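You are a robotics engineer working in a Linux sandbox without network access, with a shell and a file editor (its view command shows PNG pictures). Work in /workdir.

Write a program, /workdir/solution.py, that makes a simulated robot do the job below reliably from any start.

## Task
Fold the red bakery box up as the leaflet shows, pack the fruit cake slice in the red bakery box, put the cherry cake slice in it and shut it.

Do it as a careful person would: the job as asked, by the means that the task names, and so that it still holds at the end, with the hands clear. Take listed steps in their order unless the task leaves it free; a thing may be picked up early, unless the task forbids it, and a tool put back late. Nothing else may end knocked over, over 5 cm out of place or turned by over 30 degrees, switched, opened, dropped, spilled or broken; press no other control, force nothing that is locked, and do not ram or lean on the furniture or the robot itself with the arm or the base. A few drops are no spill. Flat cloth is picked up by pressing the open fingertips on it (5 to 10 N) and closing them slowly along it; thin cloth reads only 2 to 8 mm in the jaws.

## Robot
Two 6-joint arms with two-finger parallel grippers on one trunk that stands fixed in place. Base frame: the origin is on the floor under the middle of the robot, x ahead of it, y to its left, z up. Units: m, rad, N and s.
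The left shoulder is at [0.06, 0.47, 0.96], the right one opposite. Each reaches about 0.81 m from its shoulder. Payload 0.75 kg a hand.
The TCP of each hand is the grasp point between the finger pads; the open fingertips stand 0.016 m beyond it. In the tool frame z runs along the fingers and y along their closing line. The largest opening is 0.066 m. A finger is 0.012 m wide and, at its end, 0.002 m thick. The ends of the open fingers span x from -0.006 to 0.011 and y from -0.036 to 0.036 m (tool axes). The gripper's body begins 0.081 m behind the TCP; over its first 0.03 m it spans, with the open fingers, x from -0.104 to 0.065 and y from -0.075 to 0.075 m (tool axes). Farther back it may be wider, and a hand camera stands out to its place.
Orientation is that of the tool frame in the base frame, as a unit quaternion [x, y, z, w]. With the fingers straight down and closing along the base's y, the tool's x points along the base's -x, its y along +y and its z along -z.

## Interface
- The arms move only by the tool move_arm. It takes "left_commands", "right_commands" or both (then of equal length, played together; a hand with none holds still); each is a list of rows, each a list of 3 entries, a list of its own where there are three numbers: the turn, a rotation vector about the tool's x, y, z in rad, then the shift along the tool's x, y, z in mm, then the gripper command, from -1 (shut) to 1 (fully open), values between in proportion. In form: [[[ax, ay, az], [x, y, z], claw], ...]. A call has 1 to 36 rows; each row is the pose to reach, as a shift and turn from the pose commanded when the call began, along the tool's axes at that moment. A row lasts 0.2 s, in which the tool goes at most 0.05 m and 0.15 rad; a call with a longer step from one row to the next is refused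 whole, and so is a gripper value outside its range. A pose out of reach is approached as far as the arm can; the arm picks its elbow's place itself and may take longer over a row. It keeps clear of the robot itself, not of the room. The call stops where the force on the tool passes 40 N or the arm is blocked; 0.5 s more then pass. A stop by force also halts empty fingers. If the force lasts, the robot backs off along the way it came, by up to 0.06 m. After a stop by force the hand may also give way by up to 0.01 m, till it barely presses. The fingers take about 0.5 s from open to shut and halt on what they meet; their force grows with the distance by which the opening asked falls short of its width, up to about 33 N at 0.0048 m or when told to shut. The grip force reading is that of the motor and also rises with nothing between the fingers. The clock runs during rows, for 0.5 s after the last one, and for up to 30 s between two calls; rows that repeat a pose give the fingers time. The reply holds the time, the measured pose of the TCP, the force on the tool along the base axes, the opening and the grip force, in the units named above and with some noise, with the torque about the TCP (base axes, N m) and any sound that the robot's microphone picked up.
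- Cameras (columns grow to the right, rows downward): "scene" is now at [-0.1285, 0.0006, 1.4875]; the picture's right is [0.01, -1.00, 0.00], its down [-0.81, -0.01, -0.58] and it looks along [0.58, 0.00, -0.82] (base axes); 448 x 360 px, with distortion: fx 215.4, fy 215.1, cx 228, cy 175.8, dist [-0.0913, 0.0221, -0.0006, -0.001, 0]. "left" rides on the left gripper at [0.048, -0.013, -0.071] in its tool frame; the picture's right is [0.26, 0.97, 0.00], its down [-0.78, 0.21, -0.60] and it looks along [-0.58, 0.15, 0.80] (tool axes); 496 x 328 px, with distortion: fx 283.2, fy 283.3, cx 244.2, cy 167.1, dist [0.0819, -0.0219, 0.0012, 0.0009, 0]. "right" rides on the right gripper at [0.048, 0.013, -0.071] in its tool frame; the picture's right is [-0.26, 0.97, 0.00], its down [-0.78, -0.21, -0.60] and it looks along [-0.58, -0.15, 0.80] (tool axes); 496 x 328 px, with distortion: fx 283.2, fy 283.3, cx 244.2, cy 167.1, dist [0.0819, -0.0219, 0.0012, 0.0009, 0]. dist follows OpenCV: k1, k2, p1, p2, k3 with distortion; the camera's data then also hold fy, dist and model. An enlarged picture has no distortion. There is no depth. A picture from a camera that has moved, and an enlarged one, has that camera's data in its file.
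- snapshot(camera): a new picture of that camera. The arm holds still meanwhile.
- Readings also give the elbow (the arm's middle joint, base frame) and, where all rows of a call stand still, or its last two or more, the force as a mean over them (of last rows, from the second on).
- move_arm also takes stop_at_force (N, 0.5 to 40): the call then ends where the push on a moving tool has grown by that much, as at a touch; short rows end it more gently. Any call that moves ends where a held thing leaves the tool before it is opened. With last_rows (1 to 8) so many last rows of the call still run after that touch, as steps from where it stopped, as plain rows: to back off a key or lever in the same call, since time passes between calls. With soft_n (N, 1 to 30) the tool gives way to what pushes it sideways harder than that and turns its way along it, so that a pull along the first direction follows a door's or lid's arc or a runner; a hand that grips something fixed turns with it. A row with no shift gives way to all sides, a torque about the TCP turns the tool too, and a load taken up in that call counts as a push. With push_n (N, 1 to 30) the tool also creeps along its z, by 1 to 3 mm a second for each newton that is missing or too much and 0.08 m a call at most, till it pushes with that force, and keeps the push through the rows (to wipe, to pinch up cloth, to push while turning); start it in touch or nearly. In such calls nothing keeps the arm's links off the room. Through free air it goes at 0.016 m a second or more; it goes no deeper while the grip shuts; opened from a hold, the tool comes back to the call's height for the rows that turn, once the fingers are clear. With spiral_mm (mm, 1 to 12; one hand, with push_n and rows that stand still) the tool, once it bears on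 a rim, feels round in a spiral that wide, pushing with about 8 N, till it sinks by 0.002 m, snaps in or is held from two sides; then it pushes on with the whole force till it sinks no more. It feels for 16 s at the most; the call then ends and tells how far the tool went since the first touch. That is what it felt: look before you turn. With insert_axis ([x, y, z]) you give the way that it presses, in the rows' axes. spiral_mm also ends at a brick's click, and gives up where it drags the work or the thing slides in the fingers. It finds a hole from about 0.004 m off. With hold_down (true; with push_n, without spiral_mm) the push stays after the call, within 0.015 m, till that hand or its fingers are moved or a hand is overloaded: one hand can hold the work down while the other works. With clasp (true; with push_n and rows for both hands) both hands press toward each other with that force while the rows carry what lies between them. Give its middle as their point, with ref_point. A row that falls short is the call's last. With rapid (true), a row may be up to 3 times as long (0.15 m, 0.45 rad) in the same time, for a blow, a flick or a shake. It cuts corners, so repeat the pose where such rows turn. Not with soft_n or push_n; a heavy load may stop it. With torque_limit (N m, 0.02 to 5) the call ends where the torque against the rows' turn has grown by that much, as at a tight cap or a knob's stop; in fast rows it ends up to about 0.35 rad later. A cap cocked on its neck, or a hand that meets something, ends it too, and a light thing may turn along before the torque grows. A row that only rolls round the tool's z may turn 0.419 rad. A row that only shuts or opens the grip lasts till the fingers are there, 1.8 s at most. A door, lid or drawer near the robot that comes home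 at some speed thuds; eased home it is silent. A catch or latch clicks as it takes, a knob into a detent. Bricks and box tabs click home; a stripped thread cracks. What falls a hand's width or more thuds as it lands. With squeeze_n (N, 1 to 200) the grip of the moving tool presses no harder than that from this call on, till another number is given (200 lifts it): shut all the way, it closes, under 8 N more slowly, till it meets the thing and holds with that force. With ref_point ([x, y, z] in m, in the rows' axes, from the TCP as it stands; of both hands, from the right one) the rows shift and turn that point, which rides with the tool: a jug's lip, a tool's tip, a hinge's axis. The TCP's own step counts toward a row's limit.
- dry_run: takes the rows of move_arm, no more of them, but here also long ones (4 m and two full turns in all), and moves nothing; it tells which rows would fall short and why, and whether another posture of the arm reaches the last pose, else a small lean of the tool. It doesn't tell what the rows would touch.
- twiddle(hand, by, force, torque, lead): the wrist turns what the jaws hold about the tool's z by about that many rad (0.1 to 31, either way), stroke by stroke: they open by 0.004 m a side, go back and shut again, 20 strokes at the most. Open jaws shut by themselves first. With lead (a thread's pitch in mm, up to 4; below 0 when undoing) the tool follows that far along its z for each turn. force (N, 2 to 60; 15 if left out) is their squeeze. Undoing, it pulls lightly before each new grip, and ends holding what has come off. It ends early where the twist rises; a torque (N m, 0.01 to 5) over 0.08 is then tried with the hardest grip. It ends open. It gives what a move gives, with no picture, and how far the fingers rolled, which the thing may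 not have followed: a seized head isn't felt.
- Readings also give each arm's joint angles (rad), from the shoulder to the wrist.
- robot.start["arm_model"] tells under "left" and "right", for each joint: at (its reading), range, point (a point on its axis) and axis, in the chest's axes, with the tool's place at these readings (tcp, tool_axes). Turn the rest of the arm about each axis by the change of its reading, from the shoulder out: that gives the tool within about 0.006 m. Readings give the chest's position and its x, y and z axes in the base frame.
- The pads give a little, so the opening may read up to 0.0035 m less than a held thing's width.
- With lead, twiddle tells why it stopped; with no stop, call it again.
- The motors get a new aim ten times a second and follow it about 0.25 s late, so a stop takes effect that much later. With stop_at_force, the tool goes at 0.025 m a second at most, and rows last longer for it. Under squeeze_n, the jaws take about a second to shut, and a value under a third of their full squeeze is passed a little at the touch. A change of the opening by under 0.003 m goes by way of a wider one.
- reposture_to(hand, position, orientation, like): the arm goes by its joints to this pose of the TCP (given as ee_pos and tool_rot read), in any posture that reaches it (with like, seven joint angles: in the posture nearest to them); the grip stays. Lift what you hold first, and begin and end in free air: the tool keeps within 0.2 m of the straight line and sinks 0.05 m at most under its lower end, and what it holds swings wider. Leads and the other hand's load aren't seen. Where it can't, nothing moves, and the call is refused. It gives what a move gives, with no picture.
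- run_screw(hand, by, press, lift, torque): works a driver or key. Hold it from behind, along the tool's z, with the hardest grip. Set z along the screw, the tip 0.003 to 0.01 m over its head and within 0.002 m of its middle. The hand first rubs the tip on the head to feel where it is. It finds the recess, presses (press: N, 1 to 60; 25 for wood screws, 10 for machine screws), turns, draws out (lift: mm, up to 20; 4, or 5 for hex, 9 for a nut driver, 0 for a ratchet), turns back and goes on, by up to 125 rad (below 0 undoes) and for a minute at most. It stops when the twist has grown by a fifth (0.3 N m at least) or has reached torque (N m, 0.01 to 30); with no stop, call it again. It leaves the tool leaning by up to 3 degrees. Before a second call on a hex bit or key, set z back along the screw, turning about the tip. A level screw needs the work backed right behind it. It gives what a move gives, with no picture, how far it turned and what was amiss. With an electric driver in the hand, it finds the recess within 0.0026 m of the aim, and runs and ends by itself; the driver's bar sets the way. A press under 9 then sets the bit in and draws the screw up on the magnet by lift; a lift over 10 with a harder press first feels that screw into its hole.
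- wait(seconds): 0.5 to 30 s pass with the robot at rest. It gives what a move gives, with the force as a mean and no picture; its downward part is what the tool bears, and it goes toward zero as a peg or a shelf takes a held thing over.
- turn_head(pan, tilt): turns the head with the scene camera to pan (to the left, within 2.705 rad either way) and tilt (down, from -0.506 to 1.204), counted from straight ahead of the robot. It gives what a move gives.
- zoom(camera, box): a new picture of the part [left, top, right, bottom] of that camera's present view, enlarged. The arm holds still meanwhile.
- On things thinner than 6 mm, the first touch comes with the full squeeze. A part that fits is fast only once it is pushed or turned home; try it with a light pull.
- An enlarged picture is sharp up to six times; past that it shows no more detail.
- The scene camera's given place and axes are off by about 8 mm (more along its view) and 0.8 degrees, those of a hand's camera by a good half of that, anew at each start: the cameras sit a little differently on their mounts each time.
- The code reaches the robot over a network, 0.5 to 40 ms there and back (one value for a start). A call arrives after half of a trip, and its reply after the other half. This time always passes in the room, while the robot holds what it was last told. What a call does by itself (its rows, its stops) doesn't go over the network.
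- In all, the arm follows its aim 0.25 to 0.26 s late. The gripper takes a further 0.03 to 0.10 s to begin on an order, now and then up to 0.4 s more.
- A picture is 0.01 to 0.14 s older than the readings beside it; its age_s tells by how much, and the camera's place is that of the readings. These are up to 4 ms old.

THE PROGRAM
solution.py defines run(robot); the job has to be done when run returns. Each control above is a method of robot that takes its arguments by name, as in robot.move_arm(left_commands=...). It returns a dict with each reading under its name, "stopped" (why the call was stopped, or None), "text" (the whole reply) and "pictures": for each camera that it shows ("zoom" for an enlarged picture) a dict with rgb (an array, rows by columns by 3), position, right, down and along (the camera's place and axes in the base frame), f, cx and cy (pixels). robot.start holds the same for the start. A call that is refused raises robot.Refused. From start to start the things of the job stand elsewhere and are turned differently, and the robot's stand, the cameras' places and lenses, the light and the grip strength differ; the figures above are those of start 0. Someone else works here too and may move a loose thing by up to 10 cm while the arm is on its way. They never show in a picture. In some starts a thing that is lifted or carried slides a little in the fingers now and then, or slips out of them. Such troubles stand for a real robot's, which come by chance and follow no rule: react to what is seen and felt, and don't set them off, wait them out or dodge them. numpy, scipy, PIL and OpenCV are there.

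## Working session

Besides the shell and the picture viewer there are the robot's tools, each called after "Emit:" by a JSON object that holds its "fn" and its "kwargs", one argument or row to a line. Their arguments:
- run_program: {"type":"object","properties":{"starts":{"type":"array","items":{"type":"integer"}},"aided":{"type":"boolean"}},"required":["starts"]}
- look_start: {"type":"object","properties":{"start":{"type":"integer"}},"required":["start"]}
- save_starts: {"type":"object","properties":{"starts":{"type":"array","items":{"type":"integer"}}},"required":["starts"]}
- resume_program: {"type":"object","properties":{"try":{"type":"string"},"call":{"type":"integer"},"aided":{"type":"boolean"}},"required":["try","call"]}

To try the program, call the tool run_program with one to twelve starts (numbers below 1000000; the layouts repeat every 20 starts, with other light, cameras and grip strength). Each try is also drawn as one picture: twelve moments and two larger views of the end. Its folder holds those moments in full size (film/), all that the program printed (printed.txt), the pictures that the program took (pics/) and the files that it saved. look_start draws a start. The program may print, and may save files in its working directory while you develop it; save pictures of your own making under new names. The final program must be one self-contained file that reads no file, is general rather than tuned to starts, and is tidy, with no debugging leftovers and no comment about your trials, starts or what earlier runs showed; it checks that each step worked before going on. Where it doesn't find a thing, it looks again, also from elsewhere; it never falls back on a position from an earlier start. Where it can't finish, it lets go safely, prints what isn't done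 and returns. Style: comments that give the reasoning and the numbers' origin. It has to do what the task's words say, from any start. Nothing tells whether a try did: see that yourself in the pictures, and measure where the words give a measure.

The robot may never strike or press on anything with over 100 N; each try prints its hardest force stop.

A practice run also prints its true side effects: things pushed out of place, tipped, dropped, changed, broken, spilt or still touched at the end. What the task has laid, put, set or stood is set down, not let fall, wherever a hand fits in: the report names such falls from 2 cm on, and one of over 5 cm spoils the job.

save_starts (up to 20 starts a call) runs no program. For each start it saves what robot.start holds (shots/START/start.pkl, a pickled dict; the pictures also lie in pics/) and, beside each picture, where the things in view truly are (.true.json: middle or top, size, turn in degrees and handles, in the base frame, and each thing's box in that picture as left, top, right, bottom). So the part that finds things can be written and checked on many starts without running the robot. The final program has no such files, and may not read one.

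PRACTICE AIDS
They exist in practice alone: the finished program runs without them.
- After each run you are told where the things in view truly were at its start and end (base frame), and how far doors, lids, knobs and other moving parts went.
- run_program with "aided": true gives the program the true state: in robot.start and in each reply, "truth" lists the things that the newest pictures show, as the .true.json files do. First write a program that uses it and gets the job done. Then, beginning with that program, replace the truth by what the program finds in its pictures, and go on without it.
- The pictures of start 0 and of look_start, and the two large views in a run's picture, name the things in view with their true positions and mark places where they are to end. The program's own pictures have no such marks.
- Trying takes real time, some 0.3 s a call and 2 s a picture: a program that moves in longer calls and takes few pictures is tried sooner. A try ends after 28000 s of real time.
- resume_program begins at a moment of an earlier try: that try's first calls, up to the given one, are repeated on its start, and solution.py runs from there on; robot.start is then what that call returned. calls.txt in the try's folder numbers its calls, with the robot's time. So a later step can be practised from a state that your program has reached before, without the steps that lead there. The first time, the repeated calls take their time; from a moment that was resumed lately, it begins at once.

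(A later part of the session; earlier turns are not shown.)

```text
truly, at the start (base frame, m): red bakery box middle [0.375, 0.222, 0.741], turned 29.0 degrees; fruit cake slice middle [0.521, -0.076, 0.76], turned -72.0 degrees; red bakery box inside top [0.374, 0.224, 0.743], turned 29.0 degrees; cherry cake slice middle [0.608, -0.053, 0.76], turned -79.0 degrees; red bakery box right side middle [0.464, 0.272, 0.741], turned to -0.0 degrees (shut 90.0, open 0.0); red bakery box back wall middle [0.326, 0.309, 0.741], turned to -0.0 degrees (shut 90.0, open 0.0); red bakery box right back ear middle [0.415, 0.359, 0.741], turned to 0.0 degrees (shut 90.0, open 0.0); red bakery box front wall middle [0.424, 0.135, 0.741], turned to -0.0 degrees (shut 90.0, open 0.0); red bakery box right front ear middle [0.513, 0.185, 0.741], turned to -0.0 degrees (shut 90.0, open 0.0); red bakery box left side middle [0.286, 0.172, 0.741], turned to -0.0 degrees (shut 90.0, open 0.0); red bakery box left front ear middle [0.336, 0.085, 0.741], turned to -0.0 degrees (shut 90.0, open 0.0); red bakery box wall top middle [0.439, 0.11, 0.741], turned to -0.0 degrees (shut 90.0, open 0.0); red bakery box left back ear middle [0.238, 0.258, 0.741], turned to 0.0 degrees (shut 90.0, open 0.0); red bakery box lid middle [0.28, 0.391, 0.741], turned to 0.0 degrees (shut 90.0, open 0.0); red bakery box right lid wing middle [0.358, 0.439, 0.741], turned to 0.0 degrees (shut 90.0, open 0.0); red bakery box leaflet middle [0.673, 0.347, 0.873], turned -39.0 degrees
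truly, at the end (base frame, m): red bakery box middle [0.382, 0.097, 0.741], turned 3.0 degrees; fruit cake slice middle [0.521, -0.076, 0.76], turned -72.0 degrees; red bakery box inside top [0.382, 0.099, 0.743], turned 3.0 degrees; cherry cake slice middle [0.608, -0.053, 0.76], turned -79.0 degrees; red bakery box lid flap middle [0.366, 0.381, 0.742], turned to 0.0 degrees (shut 90.0, open 0.0); red bakery box lid middle [0.371, 0.291, 0.741], turned to -0.0 degrees (shut 90.0, open 0.0); red bakery box right lid wing middle [0.462, 0.3, 0.742], turned to 1.0 degrees (shut 90.0, open 0.0); red bakery box left lid wing middle [0.279, 0.289, 0.742], turned to 0.2 degrees (shut 90.0, open 0.0); red bakery box right back ear middle [0.458, 0.201, 0.766], turned to -0.7 degrees (shut 90.0, open 0.0); red bakery box left back ear middle [0.295, 0.192, 0.767], turned to -0.3 degrees (shut 90.0, open 0.0); red bakery box leaflet middle [0.673, 0.347, 0.873], turned -39.0 degrees; red bakery box back wall middle [0.376, 0.197, 0.741], turned to 0.0 degrees (shut 90.0, open 0.0)
truly, parts that move: red bakery box right side turns from 90 (shut) to 0 (open) degrees: -0 at the start, -0 to 135.7 on the way, 79.2 at the end; red bakery box back wall turns from 90 (shut) to 0 (open) degrees: -0 at the start, -0.2 to 2.3 on the way, 0 at the end; red bakery box right back ear turns from 90 (shut) to 0 (open) degrees: 0 at the start, -2.6 to 0.1 on the way, -0.7 at the end; red bakery box front wall turns from 90 (shut) to 0 (open) degrees: -0 at the start, -0.1 to 93 on the way, 52 at the end; red bakery box right front ear turns from 90 (shut) to 0 (open) degrees: -0 at the start, -2.6 to 136.8 on the way, 79.4 at the end; red bakery box left side turns from 90 (shut) to 0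 (open) degrees: -0 at the start, -0 to 137.6 on the way, 80.2 at the end; red bakery box left front ear turns from 90 (shut) to 0 (open) degrees: -0 at the start, -6.1 to 137 on the way, 79.9 at the end; red bakery box wall top turns from 90 (shut) to 0 (open) degrees: -0 at the start, -9 to 91.8 on the way, 22.1 at the end
Done: finding the box
Done: raising sideR
Done: raising sideL
Done: folding front earR
Done: folding front earL
Done: raising the front wall
Not done: locking the front wall (it did not take); nor folding back earR, folding back earL, raising the back wall, creasing the lid, folding wingR, folding wingL, folding the flap, packing the fruit cake slice, packing the cherry cake slice, leaving room for the wings, shutting the box

start 3007: the program ran to its end; ended at 701 s after 517 calls; force stops 0; side effects: none; picture: runs/128_start3007/film.png
truly, at the start (base frame, m): red bakery box middle [0.406, 0.188, 0.741], turned 68.0 degrees; fruit cake slice middle [0.507, -0.116, 0.76], turned -47.0 degrees; red bakery box inside top [0.404, 0.189, 0.743], turned 68.0 degrees; cherry cake slice middle [0.576, -0.059, 0.76], turned -54.0 degrees; red bakery box right side middle [0.445, 0.283, 0.741], turned to -0.0 degrees (shut 90.0, open 0.0); red bakery box right back ear middle [0.353, 0.32, 0.741], turned to 0.0 degrees (shut 90.0, open 0.0); red bakery box back wall middle [0.313, 0.226, 0.741], turned to -0.0 degrees (shut 90.0, open 0.0); red bakery box right front ear middle [0.537, 0.245, 0.741], turned to -0.0 degrees (shut 90.0, open 0.0); red bakery box right lid wing middle [0.258, 0.348, 0.741], turned to 0.0 degrees (shut 90.0, open 0.0); red bakery box front wall middle [0.498, 0.15, 0.741], turned to -0.0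 degrees (shut 90.0, open 0.0); red bakery box lid middle [0.226, 0.262, 0.741], turned to 0.0 degrees (shut 90.0, open 0.0); red bakery box left side middle [0.367, 0.094, 0.741], turned to -0.0 degrees (shut 90.0, open 0.0); red bakery box left back ear middle [0.275, 0.132, 0.741], turned to 0.0 degrees (shut 90.0, open 0.0); red bakery box wall top middle [0.525, 0.139, 0.741], turned to -0.0 degrees (shut 90.0, open 0.0); red bakery box leaflet middle [0.673, 0.345, 0.873], turned -50.0 degrees; red bakery box inner wall middle [0.551, 0.129, 0.741], turned to 0.0 degrees (shut 90.0, open 0.0)
truly, at the end (base frame, m): red bakery box leaflet middle [0.673, 0.345, 0.873], turned -50.0 degrees; red bakery box back wall middle [0.36, 0.098, 0.767], turned to 87.9 degrees (shut 90.0, open 0.0)
truly, parts that move: red bakery box right side turns from 90 (shut) to 0 (open) degrees: -0 at the start, -0 to 140.6 on the way, 90.5 at the end; red bakery box right back ear turns from 90 (shut) to 0 (open) degrees: 0 at the start, -12.3 to 163.3 on the way, 89.8 at the end; red bakery box back wall turns from 90 (shut) to 0 (open) degrees: -0 at the start, -1.1 to 90.5 on the way, 87.9 at the end; red bakery box right front ear turns from 90 (shut) to 0 (open) degrees: -0 at the start, -12.4 to 136.4 on the way, 89.6 at the end; red bakery box right lid wing turns from 90 (shut) to 0 (open) degrees: 0 at the start, 0 to 172 on the way, 99.6 at the end; red bakery box front wall turns from 90 (shut) to 0 (open) degrees: -0 at the start, -0.1 to 90.5 on the way, 89.5 at the end; red bakery box lid turns from 90 (shut) to 0 (open) degrees: 0 at the start, -0.7 to 93.1 on the way, 93.1 at the end; red bakery box left side turns from 90 (shut) to 0 (open) degrees: -0 at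 the start, -0 to 136.5 on the way, 89.4 at the end
Done: finding the box
Done: raising sideR
Done: raising sideL
Done: folding front earR
Done: folding front earL
Done: raising the front wall
Done: locking the front wall
Done: folding back earR
Done: folding back earL
Done: raising the back wall
Done: creasing the lid
Done: folding wingR
Done: folding wingL
Done: folding the flap
Done: packing the fruit cake slice
Done: packing the cherry cake slice
Done: leaving room for the wings
Done: shutting the box

start 3009: the program ran to its end; ended at 712 s after 532 calls; force stops 0; side effects: none; picture: runs/128_start3009/film.png
truly, at the start (base frame, m): red bakery box middle [0.418, 0.147, 0.741], turned 13.0 degrees; fruit cake slice middle [0.531, -0.103, 0.76], turned -60.0 degrees; red bakery box inside top [0.417, 0.149, 0.743], turned 13.0 degrees; cherry cake slice middle [0.611, -0.062, 0.76], turned -67.0 degrees; red bakery box back wall middle [0.395, 0.244, 0.741], turned to -0.0 degrees (shut 90.0, open 0.0); red bakery box left side middle [0.318, 0.124, 0.741], turned to -0.0 degrees (shut 90.0, open 0.0); red bakery box left back ear middle [0.296, 0.221, 0.741], turned to 0.0 degrees (shut 90.0, open 0.0); red bakery box front wall middle [0.44, 0.05, 0.741], turned to -0.0 degrees (shut 90.0, open 0.0); red bakery box right side middle [0.517, 0.17, 0.741], turned to -0.0 degrees (shut 90.0, open 0.0); red bakery box right back ear middle [0.495, 0.267, 0.741], turned to 0.0 degrees (shut 90.0, open 0.0); red bakery box left front ear middle [0.341, 0.027, 0.741], turned to -0.0 degrees (shut 90.0, open 0.0); red bakery box lid middle [0.374, 0.337, 0.741], turned to 0.0 degrees (shut 90.0, open 0.0); red bakery box wall top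 middle [0.446, 0.022, 0.741], turned to -0.0 degrees (shut 90.0, open 0.0); red bakery box left lid wing middle [0.284, 0.319, 0.741], turned to 0.0 degrees (shut 90.0, open 0.0); red bakery box right front ear middle [0.539, 0.073, 0.741], turned to -0.0 degrees (shut 90.0, open 0.0); red bakery box inner wall middle [0.453, -0.006, 0.741], turned to 0.0 degrees (shut 90.0, open 0.0)
truly, at the end (base frame, m): red bakery box middle [0.359, 0.026, 0.741], turned -2.0 degrees; red bakery box leaflet middle [0.658, 0.388, 0.873], turned -38.0 degrees; red bakery box back wall middle [0.361, 0.101, 0.767], turned to 87.6 degrees (shut 90.0, open 0.0)
truly, parts that move: red bakery box back wall turns from 90 (shut) to 0 (open) degrees: -0 at the start, -1.3 to 90.6 on the way, 87.6 at the end; red bakery box left side turns from 90 (shut) to 0 (open) degrees: -0 at the start, -0 to 139.4 on the way, 89.4 at the end; red bakery box left back ear turns from 90 (shut) to 0 (open) degrees: 0 at the start, -9.8 to 160 on the way, 90.6 at the end; red bakery box front wall turns from 90 (shut) to 0 (open) degrees: -0 at the start, -0.1 to 92.8 on the way, 89.5 at the end; red bakery box right side turns from 90 (shut) to 0 (open) degrees: -0 at the start, -0 to 134.6 on the way, 90.3 at the end; red bakery box right back ear turns from 90 (shut) to 0 (open) degrees: 0 at the start, -0.8 to 161.3 on the way, 90.9 at the end; red bakery box left front ear turns from 90 (shut) to 0 (open) degrees: -0 at the start, -9.8 to 134.6 on the way, 89.6 at the end; red bakery box lid turns from 90 (shut) to 0 (open) degrees: 0 at the start, -0.7 to 91.6 on the way, 91.6 at the end
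Done: finding the box
Done: raising sideL
Done: raising sideR
Done: folding front earR
Done: folding front earL
Done: raising the front wall
Done: locking the front wall
Done: folding back earR
Done: folding back earL
Done: raising the back wall
Done: creasing the lid
Done: folding wingR
Done: folding wingL
Done: folding the flap
Done: packing the fruit cake slice
Done: packing the cherry cake slice
Done: leaving room for the wings
Done: shutting the box

start 3011: the program ran to its end; ended at 713 s after 540 calls; force stops 1, the hardest at 40 N; side effects: none; picture: runs/128_start3011/film.png
truly, at the start (base frame, m): red bakery box middle [0.326, 0.133, 0.741], turned 55.0 degrees; fruit cake slice middle [0.49, -0.087, 0.76], turned -48.0 degrees; red bakery box inside top [0.325, 0.134, 0.743], turned 55.0 degrees; cherry cake slice middle [0.56, -0.03, 0.76], turned -55.0 degrees; red bakery box leaflet middle [0.586, 0.452, 0.873], turned -50.0 degrees; red bakery box right side middle [0.384, 0.217, 0.741], turned to -0.0 degrees (shut 90.0, open 0.0); red bakery box right front ear middle [0.467, 0.16, 0.741], turned to -0.0 degrees (shut 90.0, open 0.0); red bakery box right back ear middle [0.303, 0.273, 0.741], turned to 0.0 degrees (shut 90.0, open 0.0); red bakery box left front ear middle [0.351, -0.008, 0.741], turned to -0.0 degrees (shut 90.0, open 0.0); red bakery box left side middle [0.268, 0.049, 0.741], turned to -0.0 degrees (shut 90.0, open 0.0); serving board middle [0.525, -0.058, 0.745], turned -51.0 degrees; red bakery box inner wall middle [0.456, 0.044, 0.741], turned to 0.0 degrees (shut 90.0, open 0.0); red bakery box wall top middle [0.432, 0.06, 0.741], turned to -0.0 degrees (shut 90.0, open 0.0); red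 bakery box front wall middle [0.409, 0.076, 0.741], turned to -0.0 degrees (shut 90.0, open 0.0); red bakery box right lid wing middle [0.216, 0.32, 0.741], turned to 0.0 degrees (shut 90.0, open 0.0); red bakery box back wall middle [0.244, 0.189, 0.741], turned to -0.0 degrees (shut 90.0, open 0.0)
truly, at the end (base frame, m): red bakery box middle [0.357, 0.061, 0.741], turned -16.0 degrees; red bakery box leaflet middle [0.586, 0.452, 0.873], turned -50.0 degrees; red bakery box back wall middle [0.377, 0.133, 0.767], turned to 87.6 degrees (shut 90.0, open 0.0)
truly, parts that move: red bakery box right side turns from 90 (shut) to 0 (open) degrees: -0 at the start, -0 to 141.5 on the way, 90.2 at the end; red bakery box right front ear turns from 90 (shut) to 0 (open) degrees: -0 at the start, -14.3 to 136.5 on the way, 89.6 at the end; red bakery box right back ear turns from 90 (shut) to 0 (open) degrees: 0 at the start, -14.3 to 162.4 on the way, 89.7 at the end; red bakery box left front ear turns from 90 (shut) to 0 (open) degrees: -0 at the start, -2.5 to 134.2 on the way, 89.6 at the end; red bakery box left side turns from 90 (shut) to 0 (open) degrees: -0 at the start, -0 to 135.7 on the way, 88.9 at the end; red bakery box inner wall turns from 90 (shut) to 0 (open) degrees: 0 at the start, 0 to 108.4 on the way, 97.1 at the end; red bakery box wall top turns from 90 (shut) to 0 (open) degrees: -0 at the start, -0.1 to 98.8 on the way, 82 at the end; red bakery box front wall turns from 90 (shut) to 0 (open) degrees: -0 at the start, -0.1 to 90.6 on the way, 89.5 at the end
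Done: finding the box
Done: raising sideR
raising sideL: stopped in row 9 (right hand): the force on the tool passed its limit at 40 N
Done: raising sideL
Done: folding front earR
Done: folding front earL
Done: raising the front wall
Done: locking the front wall
Done: folding back earR
Done: folding back earL
Done: raising the back wall
Done: creasing the lid
Done: folding wingR
Done: folding wingL
Done: folding the flap
Done: packing the fruit cake slice
Done: packing the cherry cake slice
Done: leaving room for the wings
Done: shutting the box

start 3013: the program ran to its end; ended at 835 s after 658 calls; force stops 2, the hardest at 40 N; side effects: none; picture: runs/128_start3013/film.png
truly, at the start (base frame, m): red bakery box middle [0.422, 0.218, 0.741], turned 63.0 degrees; fruit cake slice middle [0.517, -0.119, 0.76], turned -27.0 degrees; red bakery box inside top [0.421, 0.219, 0.743], turned 63.0 degrees; cherry cake slice middle [0.562, -0.041, 0.76], turned -34.0 degrees; red bakery box back wall middle [0.334, 0.264, 0.741], turned to -0.0 degrees (shut 90.0, open 0.0); red bakery box right side middle [0.469, 0.309, 0.741], turned to -0.0 degrees (shut 90.0, open 0.0); red bakery box right back ear middle [0.381, 0.355, 0.741], turned to 0.0 degrees (shut 90.0, open 0.0); red bakery box left side middle [0.375, 0.128, 0.741], turned to -0.0 degrees (shut 90.0, open 0.0); red bakery box left back ear middle [0.287, 0.174, 0.741], turned to 0.0 degrees (shut 90.0, open 0.0); red bakery box front wall middle [0.511, 0.173, 0.741], turned to -0.0 degrees (shut 90.0, open 0.0); red bakery box lid middle [0.25, 0.308, 0.741], turned to 0.0 degrees (shut 90.0, open 0.0); red bakery box right front ear middle [0.558, 0.263, 0.741], turned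 to -0.0 degrees (shut 90.0, open 0.0); red bakery box wall top middle [0.537, 0.159, 0.741], turned to -0.0 degrees (shut 90.0, open 0.0); red bakery box right lid wing middle [0.289, 0.39, 0.741], turned to 0.0 degrees (shut 90.0, open 0.0); red bakery box left front ear middle [0.464, 0.082, 0.741], turned to -0.0 degrees (shut 90.0, open 0.0); red bakery box left lid wing middle [0.205, 0.228, 0.741], turned to 0.0 degrees (shut 90.0, open 0.0)
truly, at the end (base frame, m): red bakery box middle [0.37, 0.104, 0.742], turned 4.0 degrees; fruit cake slice middle [0.517, -0.119, 0.76], turned -27.0 degrees; red bakery box inside top [0.37, 0.106, 0.743], turned 4.0 degrees; cherry cake slice middle [0.562, -0.041, 0.76], turned -34.0 degrees; red bakery box lid flap middle [0.349, 0.388, 0.742], turned to 0.6 degrees (shut 90.0, open 0.0); red bakery box lid middle [0.356, 0.298, 0.741], turned to 0.0 degrees (shut 90.0, open 0.0); red bakery box right lid wing middle [0.447, 0.308, 0.742], turned to 1.0 degrees (shut 90.0, open 0.0); red bakery box right back ear middle [0.446, 0.21, 0.766], turned to 0.3 degrees (shut 90.0, open 0.0); red bakery box left lid wing middle [0.264, 0.295, 0.742], turned to 0.2 degrees (shut 90.0, open 0.0); red bakery box left back ear middle [0.278, 0.197, 0.765], turned to 0.4 degrees (shut 90.0, open 0.0); red bakery box back wall middle [0.363, 0.204, 0.742], turned to -0.0 degrees (shut 90.0, open 0.0); red bakery box leaflet middle [0.669, 0.343, 0.873], turned -46.0 degrees; red bakery box right side middle [0.454, 0.111, 0.766], turned to 73.8 degrees (shut 90.0, open 0.0)
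truly, parts that move: red bakery box back wall turns from 90 (shut) to 0 (open) degrees: -0 at the start, -0.1 to 2.5 on the way, -0 at the end; red bakery box right side turns from 90 (shut) to 0 (open) degrees: -0 at the start, -0 to 139.3 on the way, 73.8 at the end; red bakery box right back ear turns from 90 (shut) to 0 (open) degrees: 0 at the start, -9.7 to 0.3 on the way, 0.3 at the end; red bakery box left side turns from 90 (shut) to 0 (open) degrees: -0 at the start, -0 to 127.5 on the way, 69.5 at the end; red bakery box left back ear turns from 90 (shut) to 0 (open) degrees: 0 at the start, 0 to 0.4 on the way, 0.4 at the end; red bakery box front wall turns from 90 (shut) to 0 (open) degrees: -0 at the start, -0 to 92.7 on the way, 52.2 at the end; red bakery box lid turns from 90 (shut) to 0 (open) degrees: 0 at the start, -0.6 to 6.4 on the way, 0 at the end; red bakery box right front ear turns from 90 (shut) to 0 (open) degrees: -0 at the start, -9.8 to 131.2 on the way, 75.8 at the end
Done: finding the box
Done: raising sideR
Done: raising sideL
Done: folding front earR
Done: folding front earL
Done: raising the front wall
locking the front wall: stopped in row 1 (right hand): the force on the tool passed its limit at 40 N
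locking the front wall: stopped in row 4 (right hand): the force on the tool passed its limit at 40 N
Not done: locking the front wall (stopped in row 4 (right hand): the force on the tool passed its limit at 40 N); nor folding back earR, folding back earL, raising the back wall, creasing the lid, folding wingR, folding wingL, folding the flap, packing the fruit cake slice, packing the cherry cake slice, leaving room for the wings, shutting the box

start 3015: the program ran to its end; ended at 670 s after 498 calls; force stops 0; side effects: none; picture: runs/128_start3015/film.png
truly, at the start (base frame, m): red bakery box middle [0.395, 0.181, 0.741], turned 17.0 degrees; fruit cake slice middle [0.488, -0.145, 0.76], turned -52.0 degrees; red bakery box inside top [0.395, 0.183, 0.743], turned 17.0 degrees; cherry cake slice middle [0.562, -0.093, 0.76], turned -59.0 degrees; red bakery box left side middle [0.298, 0.151, 0.741], turned to -0.0 degrees (shut 90.0, open 0.0); red bakery box left front ear middle [0.327, 0.056, 0.741], turned to -0.0 degrees (shut 90.0, open 0.0); red bakery box left back ear middle [0.269, 0.246, 0.741], turned to 0.0 degrees (shut 90.0, open 0.0); red bakery box front wall middle [0.424, 0.085, 0.741], turned to -0.0 degrees (shut 90.0, open 0.0); red bakery box back wall middle [0.366, 0.276, 0.741], turned to -0.0 degrees (shut 90.0, open 0.0); red bakery box wall top middle [0.433, 0.058, 0.741], turned to -0.0 degrees (shut 90.0, open 0.0); red bakery box inner wall middle [0.441, 0.031, 0.741], turned to 0.0 degrees (shut 90.0, open 0.0); red bakery box right side middle [0.493, 0.211, 0.741], turned to -0.0 degrees (shut 90.0, open 0.0); red bakery box right front ear middle [0.522, 0.115, 0.741], turned to -0.0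 degrees (shut 90.0, open 0.0); red bakery box left lid wing middle [0.25, 0.343, 0.741], turned to 0.0 degrees (shut 90.0, open 0.0); red bakery box right back ear middle [0.464, 0.306, 0.741], turned to 0.0 degrees (shut 90.0, open 0.0); red bakery box lid middle [0.339, 0.367, 0.741], turned to 0.0 degrees (shut 90.0, open 0.0)
truly, at the end (base frame, m): red bakery box middle [0.349, 0.031, 0.741], turned -2.0 degrees; red bakery box leaflet middle [0.62, 0.42, 0.873], turned -41.0 degrees; red bakery box back wall middle [0.351, 0.106, 0.767], turned to 87.5 degrees (shut 90.0, open 0.0)
truly, parts that move: red bakery box left side turns from 90 (shut) to 0 (open) degrees: -0 at the start, -0 to 135.7 on the way, 89.3 at the end; red bakery box left front ear turns from 90 (shut) to 0 (open) degrees: -0 at the start, -2.6 to 136.5 on the way, 89.6 at the end; red bakery box left back ear turns from 90 (shut) to 0 (open) degrees: 0 at the start, -2.6 to 157.7 on the way, 89.9 at the end; red bakery box front wall turns from 90 (shut) to 0 (open) degrees: -0 at the start, -0.1 to 90.6 on the way, 89.5 at the end; red bakery box back wall turns from 90 (shut) to 0 (open) degrees: -0 at the start, -0.4 to 91.2 on the way, 87.5 at the end; red bakery box wall top turns from 90 (shut) to 0 (open) degrees: -0 at the start, -0.1 to 93.1 on the way, 80 at the end; red bakery box inner wall turns from 90 (shut) to 0 (open) degrees: 0 at the start, 0 to 104.5 on the way, 99.1 at the end; red bakery box right side turns from 90 (shut) to 0 (open) degrees: -0 at the start, -0 to 135.1 on the way, 91 at the end
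Done: finding the box
Done: raising sideL
Done: raising sideR
Done: folding front earR
Done: folding front earL
Done: raising the front wall
Done: locking the front wall
Done: folding back earR
Done: folding back earL
Done: raising the back wall
Done: creasing the lid
Done: folding wingR
Done: folding wingL
Done: folding the flap
Done: packing the fruit cake slice
Done: packing the cherry cake slice
Done: leaving room for the wings
Done: shutting the box

start 3017: the program ran to its end; ended at 728 s after 539 calls; force stops 0; side effects: none; picture: runs/128_start3017/film.png
truly, at the start (base frame, m): red bakery box middle [0.473, -0.006, 0.741], turned 9.0 degrees; fruit cake slice middle [0.355, -0.317, 0.76], turned -94.0 degrees; red bakery box inside top [0.473, -0.005, 0.743], turned 9.0 degrees; cherry cake slice middle [0.444, -0.328, 0.76], turned -101.0 degrees; red bakery box left back ear middle [0.357, 0.076, 0.741], turned to 0.0 degrees (shut 90.0, open 0.0); red bakery box left side middle [0.372, -0.022, 0.741], turned to -0.0 degrees (shut 90.0, open 0.0); red bakery box back wall middle [0.458, 0.092, 0.741], turned to -0.0 degrees (shut 90.0, open 0.0); red bakery box left lid wing middle [0.353, 0.175, 0.741], turned to 0.0 degrees (shut 90.0, open 0.0); red bakery box left front ear middle [0.388, -0.121, 0.741], turned to -0.0 degrees (shut 90.0, open 0.0); red bakery box lid middle [0.444, 0.186, 0.741], turned to 0.0 degrees (shut 90.0, open 0.0); serving board middle [0.4, -0.323, 0.745], turned -97.0 degrees; red bakery box front wall middle [0.489, -0.105, 0.741], turned to -0.0 degrees (shut 90.0, open 0.0); red bakery box wall top middle [0.493, -0.134, 0.741], turned to -0.0 degrees (shut 90.0, open 0.0); red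 bakery box right back ear middle [0.559, 0.107, 0.741], turned to 0.0 degrees (shut 90.0, open 0.0); red bakery box right side middle [0.574, 0.009, 0.741], turned to -0.0 degrees (shut 90.0, open 0.0); red bakery box inner wall middle [0.498, -0.162, 0.741], turned to 0.0 degrees (shut 90.0, open 0.0)
truly, at the end (base frame, m): serving board middle [0.399, -0.323, 0.745], turned -97.0 degrees; red bakery box back wall middle [0.355, 0.099, 0.767], turned to 88.7 degrees (shut 90.0, open 0.0)
truly, parts that move: red bakery box left back ear turns from 90 (shut) to 0 (open) degrees: 0 at the start, -10.6 to 155.5 on the way, 89.5 at the end; red bakery box left side turns from 90 (shut) to 0 (open) degrees: -0 at the start, -0 to 139.7 on the way, 89.4 at the end; red bakery box back wall turns from 90 (shut) to 0 (open) degrees: -0 at the start, -0.5 to 91 on the way, 88.7 at the end; red bakery box left lid wing turns from 90 (shut) to 0 (open) degrees: 0 at the start, 0 to 172 on the way, 100.2 at the end; red bakery box left front ear turns from 90 (shut) to 0 (open) degrees: -0 at the start, -10.6 to 136.4 on the way, 89.6 at the end; red bakery box lid turns from 90 (shut) to 0 (open) degrees: 0 at the start, -0.6 to 92.7 on the way, 92.7 at the end; red bakery box front wall turns from 90 (shut) to 0 (open) degrees: -0 at the start, -0.1 to 90.5 on the way, 89.5 at the end; red bakery box wall top turns from 90 (shut) to 0 (open) degrees: -0 at the start, -0 to 98.2 on the way, 85.6 at the end
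Done: finding the box
Done: raising sideL
Done: raising sideR
Done: folding front earR
Done: folding front earL
Done: raising the front wall
Done: locking the front wall
Done: folding back earR
Done: folding back earL
Done: raising the back wall
Done: creasing the lid
Done: folding wingR
Done: folding wingL
Done: folding the flap
Done: packing the fruit cake slice
Done: packing the cherry cake slice
Done: leaving room for the wings
Done: shutting the box

start 3014: the program ran to its end; ended at 741 s after 602 calls; force stops 1, the hardest at 40 N; side effects: none; picture: runs/128_start3014/film.png
truly, at the start (base frame, m): red bakery box middle [0.427, 0.15, 0.741], turned 67.0 degrees; fruit cake slice middle [0.538, -0.122, 0.76], turned -38.0 degrees; red bakery box inside top [0.425, 0.15, 0.743], turned 67.0 degrees; cherry cake slice middle [0.597, -0.054, 0.76], turned -45.0 degrees; red bakery box back wall middle [0.335, 0.189, 0.741], turned to -0.0 degrees (shut 90.0, open 0.0); red bakery box right back ear middle [0.376, 0.283, 0.741], turned to 0.0 degrees (shut 90.0, open 0.0); red bakery box right side middle [0.467, 0.244, 0.741], turned to -0.0 degrees (shut 90.0, open 0.0); red bakery box lid middle [0.248, 0.226, 0.741], turned to 0.0 degrees (shut 90.0, open 0.0); red bakery box right lid wing middle [0.281, 0.312, 0.741], turned to 0.0 degrees (shut 90.0, open 0.0); red bakery box left back ear middle [0.295, 0.095, 0.741], turned to 0.0 degrees (shut 90.0, open 0.0); red bakery box left side middle [0.386, 0.056, 0.741], turned to -0.0 degrees (shut 90.0, open 0.0); red bakery box left lid wing middle [0.209, 0.144, 0.741], turned to 0.0 degrees (shut 90.0, open 0.0); red bakery box front wall middle [0.518, 0.11, 0.741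], turned to -0.0 degrees (shut 90.0, open 0.0); red bakery box right front ear middle [0.559, 0.204, 0.741], turned to -0.0 degrees (shut 90.0, open 0.0); red bakery box wall top middle [0.545, 0.099, 0.741], turned to -0.0 degrees (shut 90.0, open 0.0); red bakery box left front ear middle [0.478, 0.017, 0.741], turned to -0.0 degrees (shut 90.0, open 0.0)
truly, at the end (base frame, m): red bakery box leaflet middle [0.687, 0.325, 0.873], turned -42.0 degrees; red bakery box back wall middle [0.362, 0.106, 0.767], turned to 88.4 degrees (shut 90.0, open 0.0)
truly, parts that move: red bakery box back wall turns from 90 (shut) to 0 (open) degrees: -0 at the start, -0.8 to 90.7 on the way, 88.4 at the end; red bakery box right back ear turns from 90 (shut) to 0 (open) degrees: 0 at the start, -15.1 to 161.2 on the way, 89.6 at the end; red bakery box right side turns from 90 (shut) to 0 (open) degrees: -0 at the start, -0 to 141.9 on the way, 90.9 at the end; red bakery box lid turns from 90 (shut) to 0 (open) degrees: 0 at the start, -0.8 to 93.2 on the way, 93.2 at the end; red bakery box right lid wing turns from 90 (shut) to 0 (open) degrees: 0 at the start, 0 to 172 on the way, 99.3 at the end; red bakery box left back ear turns from 90 (shut) to 0 (open) degrees: 0 at the start, -5.8 to 155.5 on the way, 89.5 at the end; red bakery box left side turns from 90 (shut) to 0 (open) degrees: -0 at the start, -0 to 137.4 on the way, 89.4 at the end; red bakery box left lid wing turns from 90 (shut) to 0 (open) degrees: 0 at the start, 0 to 172 on the way, 99.7 at the end
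Done: finding the box
Done: raising sideR
Done: raising sideL
Done: folding front earR
Done: folding front earL
raising the front wall: stopped in row 1 (right hand): the force on the tool passed its limit at 40 N
Done: raising the front wall
Done: locking the front wall
Done: folding back earR
Done: folding back earL
Done: raising the back wall
Done: creasing the lid
Done: folding wingR
Done: folding wingL
Done: folding the flap
Done: packing the fruit cake slice
Done: packing the cherry cake slice
Done: leaving room for the wings
Done: shutting the box

start 3019: the program ran to its end; ended at 753 s after 573 calls; force stops 0; side effects: none; picture: runs/128_start3019/film.png
truly, at the start (base frame, m): red bakery box middle [0.437, 0.033, 0.741], turned -15.0 degrees; fruit cake slice middle [0.436, -0.326, 0.76], turned -80.0 degrees; red bakery box inside top [0.438, 0.035, 0.743], turned -15.0 degrees; cherry cake slice middle [0.526, -0.316, 0.76], turned -87.0 degrees; red bakery box left side middle [0.338, 0.06, 0.741], turned to -0.0 degrees (shut 90.0, open 0.0); red bakery box left front ear middle [0.312, -0.037, 0.741], turned to -0.0 degrees (shut 90.0, open 0.0); red bakery box front wall middle [0.411, -0.063, 0.741], turned to -0.0 degrees (shut 90.0, open 0.0); red bakery box left back ear middle [0.365, 0.156, 0.741], turned to 0.0 degrees (shut 90.0, open 0.0); red bakery box wall top middle [0.403, -0.091, 0.741], turned to -0.0 degrees (shut 90.0, open 0.0); red bakery box inner wall middle [0.396, -0.118, 0.741], turned to 0.0 degrees (shut 90.0, open 0.0); red bakery box back wall middle [0.463, 0.13, 0.741], turned to -0.0 degrees (shut 90.0, open 0.0); red bakery box right side middle [0.536, 0.006, 0.741], turned to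 -0.0 degrees (shut 90.0, open 0.0); red bakery box right front ear middle [0.509, -0.09, 0.741], turned to -0.0 degrees (shut 90.0, open 0.0); red bakery box left lid wing middle [0.4, 0.248, 0.741], turned to 0.0 degrees (shut 90.0, open 0.0); red bakery box right back ear middle [0.561, 0.102, 0.741], turned to 0.0 degrees (shut 90.0, open 0.0); red bakery box lid middle [0.488, 0.221, 0.741], turned to 0.0 degrees (shut 90.0, open 0.0)
truly, at the end (base frame, m): red bakery box middle [0.381, 0.027, 0.741], turned -2.0 degrees; serving board middle [0.481, -0.321, 0.745], turned -83.0 degrees; red bakery box back wall middle [0.384, 0.102, 0.767], turned to 87.6 degrees (shut 90.0, open 0.0)
truly, parts that move: red bakery box left side turns from 90 (shut) to 0 (open) degrees: -0 at the start, -0 to 139.4 on the way, 89.3 at the end; red bakery box left front ear turns from 90 (shut) to 0 (open) degrees: -0 at the start, -9.9 to 124.3 on the way, 89.6 at the end; red bakery box front wall turns from 90 (shut) to 0 (open) degrees: -0 at the start, -0.1 to 90.5 on the way, 89.5 at the end; red bakery box left back ear turns from 90 (shut) to 0 (open) degrees: 0 at the start, -9.9 to 157.7 on the way, 89.4 at the end; red bakery box wall top turns from 90 (shut) to 0 (open) degrees: -0 at the start, -0.1 to 97.7 on the way, 84.9 at the end; red bakery box inner wall turns from 90 (shut) to 0 (open) degrees: 0 at the start, -0.1 to 103 on the way, 94.3 at the end; red bakery box back wall turns from 90 (shut) to 0 (open) degrees: -0 at the start, -1.3 to 90.7 on the way, 87.6 at the end; red bakery box right side turns from 90 (shut) to 0 (open) degrees: -0 at the start, -0 to 136.3 on the way, 90.4 at the end
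Done: finding the box
Done: raising sideL
Done: raising sideR
Done: folding front earR
Done: folding front earL
Done: raising the front wall
Done: locking the front wall
Done: folding back earR
Done: folding back earL
Done: raising the back wall
Done: creasing the lid
Done: folding wingR
Done: folding wingL
Done: folding the flap
Done: packing the fruit cake slice
Done: packing the cherry cake slice
Done: leaving room for the wings
Done: shutting the box
```

```bash
cd /workdir; for r in 3006 3013; do echo "== $r"; awk '$1>=185{c=substr($4,1,1); if($4=="reposture_to")c="R"; if($4=="wait")c=" W"$1" "; if ($1%20==0) printf "[%s]",$1; printf "%s",c}' runs/128_start$r/calls.txt | cut -c1-700; echo; done; ls runs/128_start3006/pics | grep zoom.png | tr '\n' ' ' | sed 's/_zoom.png//g'; echo; ls runs/128_start3013/pics | grep zoom.png | tr '\n' ' '| sed 's/_zoom.png//g'; ls runs/128_start3006 | head -20 | tr '\n' ' '
```

```text
== 3006
mszmzmmzzmzsmmm[200]mzsmzssmmsmsmmmmmmmm[220]mmmmmmmm W228 mmmm W233 mszmzm[240]mzzmzssmmsmmmmmmmmmm[260]mmmmmmmm W268 szmzzmzssmm[280]smmmmmmmmmmmmmmmmmmm[300]mmmmmmmmRRmmm W313 szmzzm[320]zssmmsmmmmmmmmmmmmmm[340]mmmmmm W346 szmzzmzssmmsm[360]mmmmmmmmmmmmmmmmmmmm[380]mmRRmmmmm W389 szmzzmzssm[400]mmsmmmmmmmmmmmmmmmmm[420]mmmmmmmmm W429 szmzzmzsmm[440]mmzsmzssmmmsmmmmmmmm[460]mmmmmmmmmm W470 szmzzmzsm[480]mmmzsmzssmmmsmmmmmmm[500]mmmmmmmmmmm W511 szmzzmm

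== 3013
smmmmmmmmm W195 mszz[200]msmsmmmmmmmmm W213 mszzms[220]msmmmmmmmmm W231 mszzmsms[240]mmmmmmmmm W249 mszzmsmsmm[260]mmmmmmm W267 mszzmsmsmmmm[280]mmmmm W285 mszzmsmsmmmmmm[300]mmm W303 mszzmmzssmmsmsmm[320]mmmmmmmmmmmmmmmRRmmm[340]m W341 mmmm W346 mszmzzmsmsmmm[360]mmmmmm W366 mszzmmzssmmsm[380]mmmmmmmRRmmmmmmmmmmm[400]m W401 szmzzmzssmmmsmmmmm[420]mmmmmmmmmmmmmRRmmmmm[440]mmmm W444 szmzzmzssmmmsmm[460]mmmmmmmmmmmmmmmmmmmm[480]mmmmmm W486 szmzzmzssmmsm[500]mmmmmmmmmmmmmmmmmmmm[520]mmm W523 szmzzmzssmmsmmmm[540]mmmmmmmmmmmmmmmmmmmm[560]mmmmmm W566 szmzzmzssmmms[580]mmmmmmmmmmmRRmmmzzzz[600]zzzzzzzsmzssmmsmmmmm[620]mmmmmmmmmmmmmmmmmmmm[640]mmRRmmmzzzzzzzzzzzs

003 005 010 013 015 040 042 043 046 053 056 080 082 086 087 090 113 114 117 139 141 142 146 153 157 171 172 175 189 190 193 214 216 220 221 224 230 233 268 270 273 274 276 304 306 307 310 352 354 355 357 387 389 390 392 433 435 436 438 475 477 478 480 486 489 518 520 521 523 529 532 560 562 563 
003 005 010 013 016 040 042 043 046 053 056 081 082 086 109 112 113 114 116 139 141 142 146 153 156 171 173 174 177 183 187 201 202 204 226 227 245 246 264 265 283 284 302 303 321 322 340 341 345 386 388 389 407 408 411 442 445 446 448 488 490 491 493 532 534 535 537 570 573 574 576 615 617 618 620 644 645 646 647 648 649 650 651 652 653 654 657 696 697 698 699 700 701 702 703 704 705 706 calls.txt film film.png pics printed.txt solution.py 
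```

```bash
cd /workdir; ls runs | tail -15; wc -l src/*.py; grep -n "def " src/h_job.py src/g_paths.py
```

```text
125_start2038
126_start2014
127_start2019
128_start3000
128_start3002
128_start3004
128_start3006
128_start3007
128_start3009
128_start3011
128_start3013
128_start3014
128_start3015
128_start3017
128_start3019
   252 src/a_arms.py
   166 src/b_card.py
   346 src/c_vision.py
   147 src/d_world.py
   210 src/e_planner.py
   227 src/f_rig.py
   436 src/g_paths.py
   817 src/h_job.py
  2601 total
src/h_job.py:12:    def __init__(self, robot):
src/h_job.py:22:    def begin(self):
src/h_job.py:60:    def park(self):
src/h_job.py:63:    def see_room(self, picture):
src/h_job.py:76:    def find_box(self, span=24, sure=False, or_else=()):
src/h_job.py:88:        def rated(state):
src/h_job.py:106:    def check_box(self):
src/h_job.py:110:    def clear_view(self, panels, states):
src/h_job.py:123:    def measure(self, creases, expected, loose=False):
src/h_job.py:147:    def in_box(self, pose):
src/h_job.py:150:    def find_slice(self, kind, near):
src/h_job.py:184:    def ground(self, pose):
src/h_job.py:191:    def bear(self, option, press):
src/h_job.py:203:    def feel(self, hand, way, z):
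src/h_job.py:212:    def let_go(self):
src/h_job.py:219:    def move_box(self, option):
src/h_job.py:242:    def places(self, good_place, rim):
src/h_job.py:255:    def arrange(self, choose, states, good_place, good=3.):
src/h_job.py:259:        def rate(pose):
src/h_job.py:294:    def prepare(self, paths, good_place, press=15., spots=FLOOR_SPOTS, walls=None, good=3., upto=None):
src/h_job.py:305:        def choose():
src/h_job.py:336:    def prepare_alone(self, make_paths, good_place, good=3.):
src/h_job.py:338:        def choose():
src/h_job.py:350:    def pry(self, name):
src/h_job.py:386:    def wedge(self, name, paths, good_place):
src/h_job.py:405:    def raise_side(self, name):
src/h_job.py:414:    def fold_ear(self, name):
src/h_job.py:427:    def raise_front(self):
src/h_job.py:445:    def roll_front(self):
src/h_job.py:470:    def lock_front(self):
src/h_job.py:494:    def raise_back(self):
src/h_job.py:507:    def lean_lid(self):
src/h_job.py:516:    def fold_wing(self, name):
src/h_job.py:542:    def fold_flap(self):
src/h_job.py:557:    def packed(self, kind):
src/h_job.py:565:    def see_slices(self, also=()):
src/h_job.py:576:    def aim_at_slice(self, option, kind, count):
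src/h_job.py:587:    def drag(self, kind, away, distance, hands):
src/h_job.py:603:    def draw_nearer(self, kind):
src/h_job.py:613:    def make_room(self):
src/h_job.py:625:    def pack(self, kind):
src/h_job.py:639:    def carry(self, kind, option):
src/h_job.py:664:    def shut(self):
src/h_job.py:678:            def choose():
src/h_job.py:692:    def close_lid(self, swing, steady, tuck, backstop):
src/h_job.py:724:    def steps(self):
src/h_job.py:726:        def over(**least):
src/h_job.py:729:        def noted(name):
src/h_job.py:732:        def shut():
src/h_job.py:755:    def clear_hands(self):
src/h_job.py:773:    def recover(self):
src/h_job.py:789:    def work(self, name, finished, action, tries):
src/h_job.py:806:def run(robot):
src/g_paths.py:6:def upright_tool(flip, lean=0., slant=0.):
src/g_paths.py:11:def touching(angles, name, x, y, R):
src/g_paths.py:19:def pushing(angles, name, xy, R, off=0., away=0., touch=()):
src/g_paths.py:25:def standing_walls(angles):
src/g_paths.py:29:def wall_grips(angles, walls):
src/g_paths.py:46:def hold_paths(spots, states, walls=()):
src/g_paths.py:56:def move_paths(angles, goal):
src/g_paths.py:60:    def along(way, t):
src/g_paths.py:67:def survey_paths(angles, spot):
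src/g_paths.py:80:def edge_height(angles, name):
src/g_paths.py:84:def edge_tool(d, lean, slant, flip):
src/g_paths.py:90:def pry_paths(angles, name):
src/g_paths.py:98:        def way(lean, slack, up=0., push=0.):
src/g_paths.py:109:def wedges(angles, name, leans=(40, 32, 24)):
src/g_paths.py:118:        def way(state, depth=12, width=50, push=0., back=0., up=0.):
src/g_paths.py:132:def side_paths(angles, name):
src/g_paths.py:141:def lift_paths(angles):
src/g_paths.py:150:def front_paths(angles):
src/g_paths.py:157:        def press(share, last=0., beyond=7., width=14., push=8., ahead_push=0.):
src/g_paths.py:180:def ear_paths(angles, name):
src/g_paths.py:195:def roll_paths(angles):
src/g_paths.py:200:        def way(front, roll, lean, width=None, back=0., up=0., push=0., gap=0.):
src/g_paths.py:215:def seat_paths(angles):
src/g_paths.py:224:def tip_paths(angles):
src/g_paths.py:236:def lean_paths(angles):
src/g_paths.py:241:        def way(state, *clear):
src/g_paths.py:249:def pinch_paths(name, xy, states, slants, width):
src/g_paths.py:254:        def way(state, claw, away=0.):
src/g_paths.py:263:def twist_paths(angles, wing):
src/g_paths.py:273:def clamp_paths(angles, wing):
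src/g_paths.py:277:        def way(state, tilt=0., width=None, off=0., away=0., push=0.):
src/g_paths.py:288:        def at(angle):
src/g_paths.py:298:def flap_paths(angles):
src/g_paths.py:314:def grasps(angles, kind, pose, z):
src/g_paths.py:325:def pack_paths(angles, kind, pose, z):
src/g_paths.py:340:def drag_paths(angles, kind, pose, z, away, distance):
src/g_paths.py:345:        def way(share, up=0., push=0.):
src/g_paths.py:356:def at_least(angles, **least):
src/g_paths.py:360:def swing_states(angles):
src/g_paths.py:366:def swing_paths(states):
src/g_paths.py:375:def steady_paths(states):
src/g_paths.py:389:def press_paths(angles):
src/g_paths.py:398:def tuck_paths(angles):
src/g_paths.py:405:        def on_flap(state, push=0., up=0.):
src/g_paths.py:410:        def on_lid(state, lean, width, z, push):
src/g_paths.py:422:def backstop_paths(states):
src/g_paths.py:428:        def way(state, off=0., up=0., push=0.):
```

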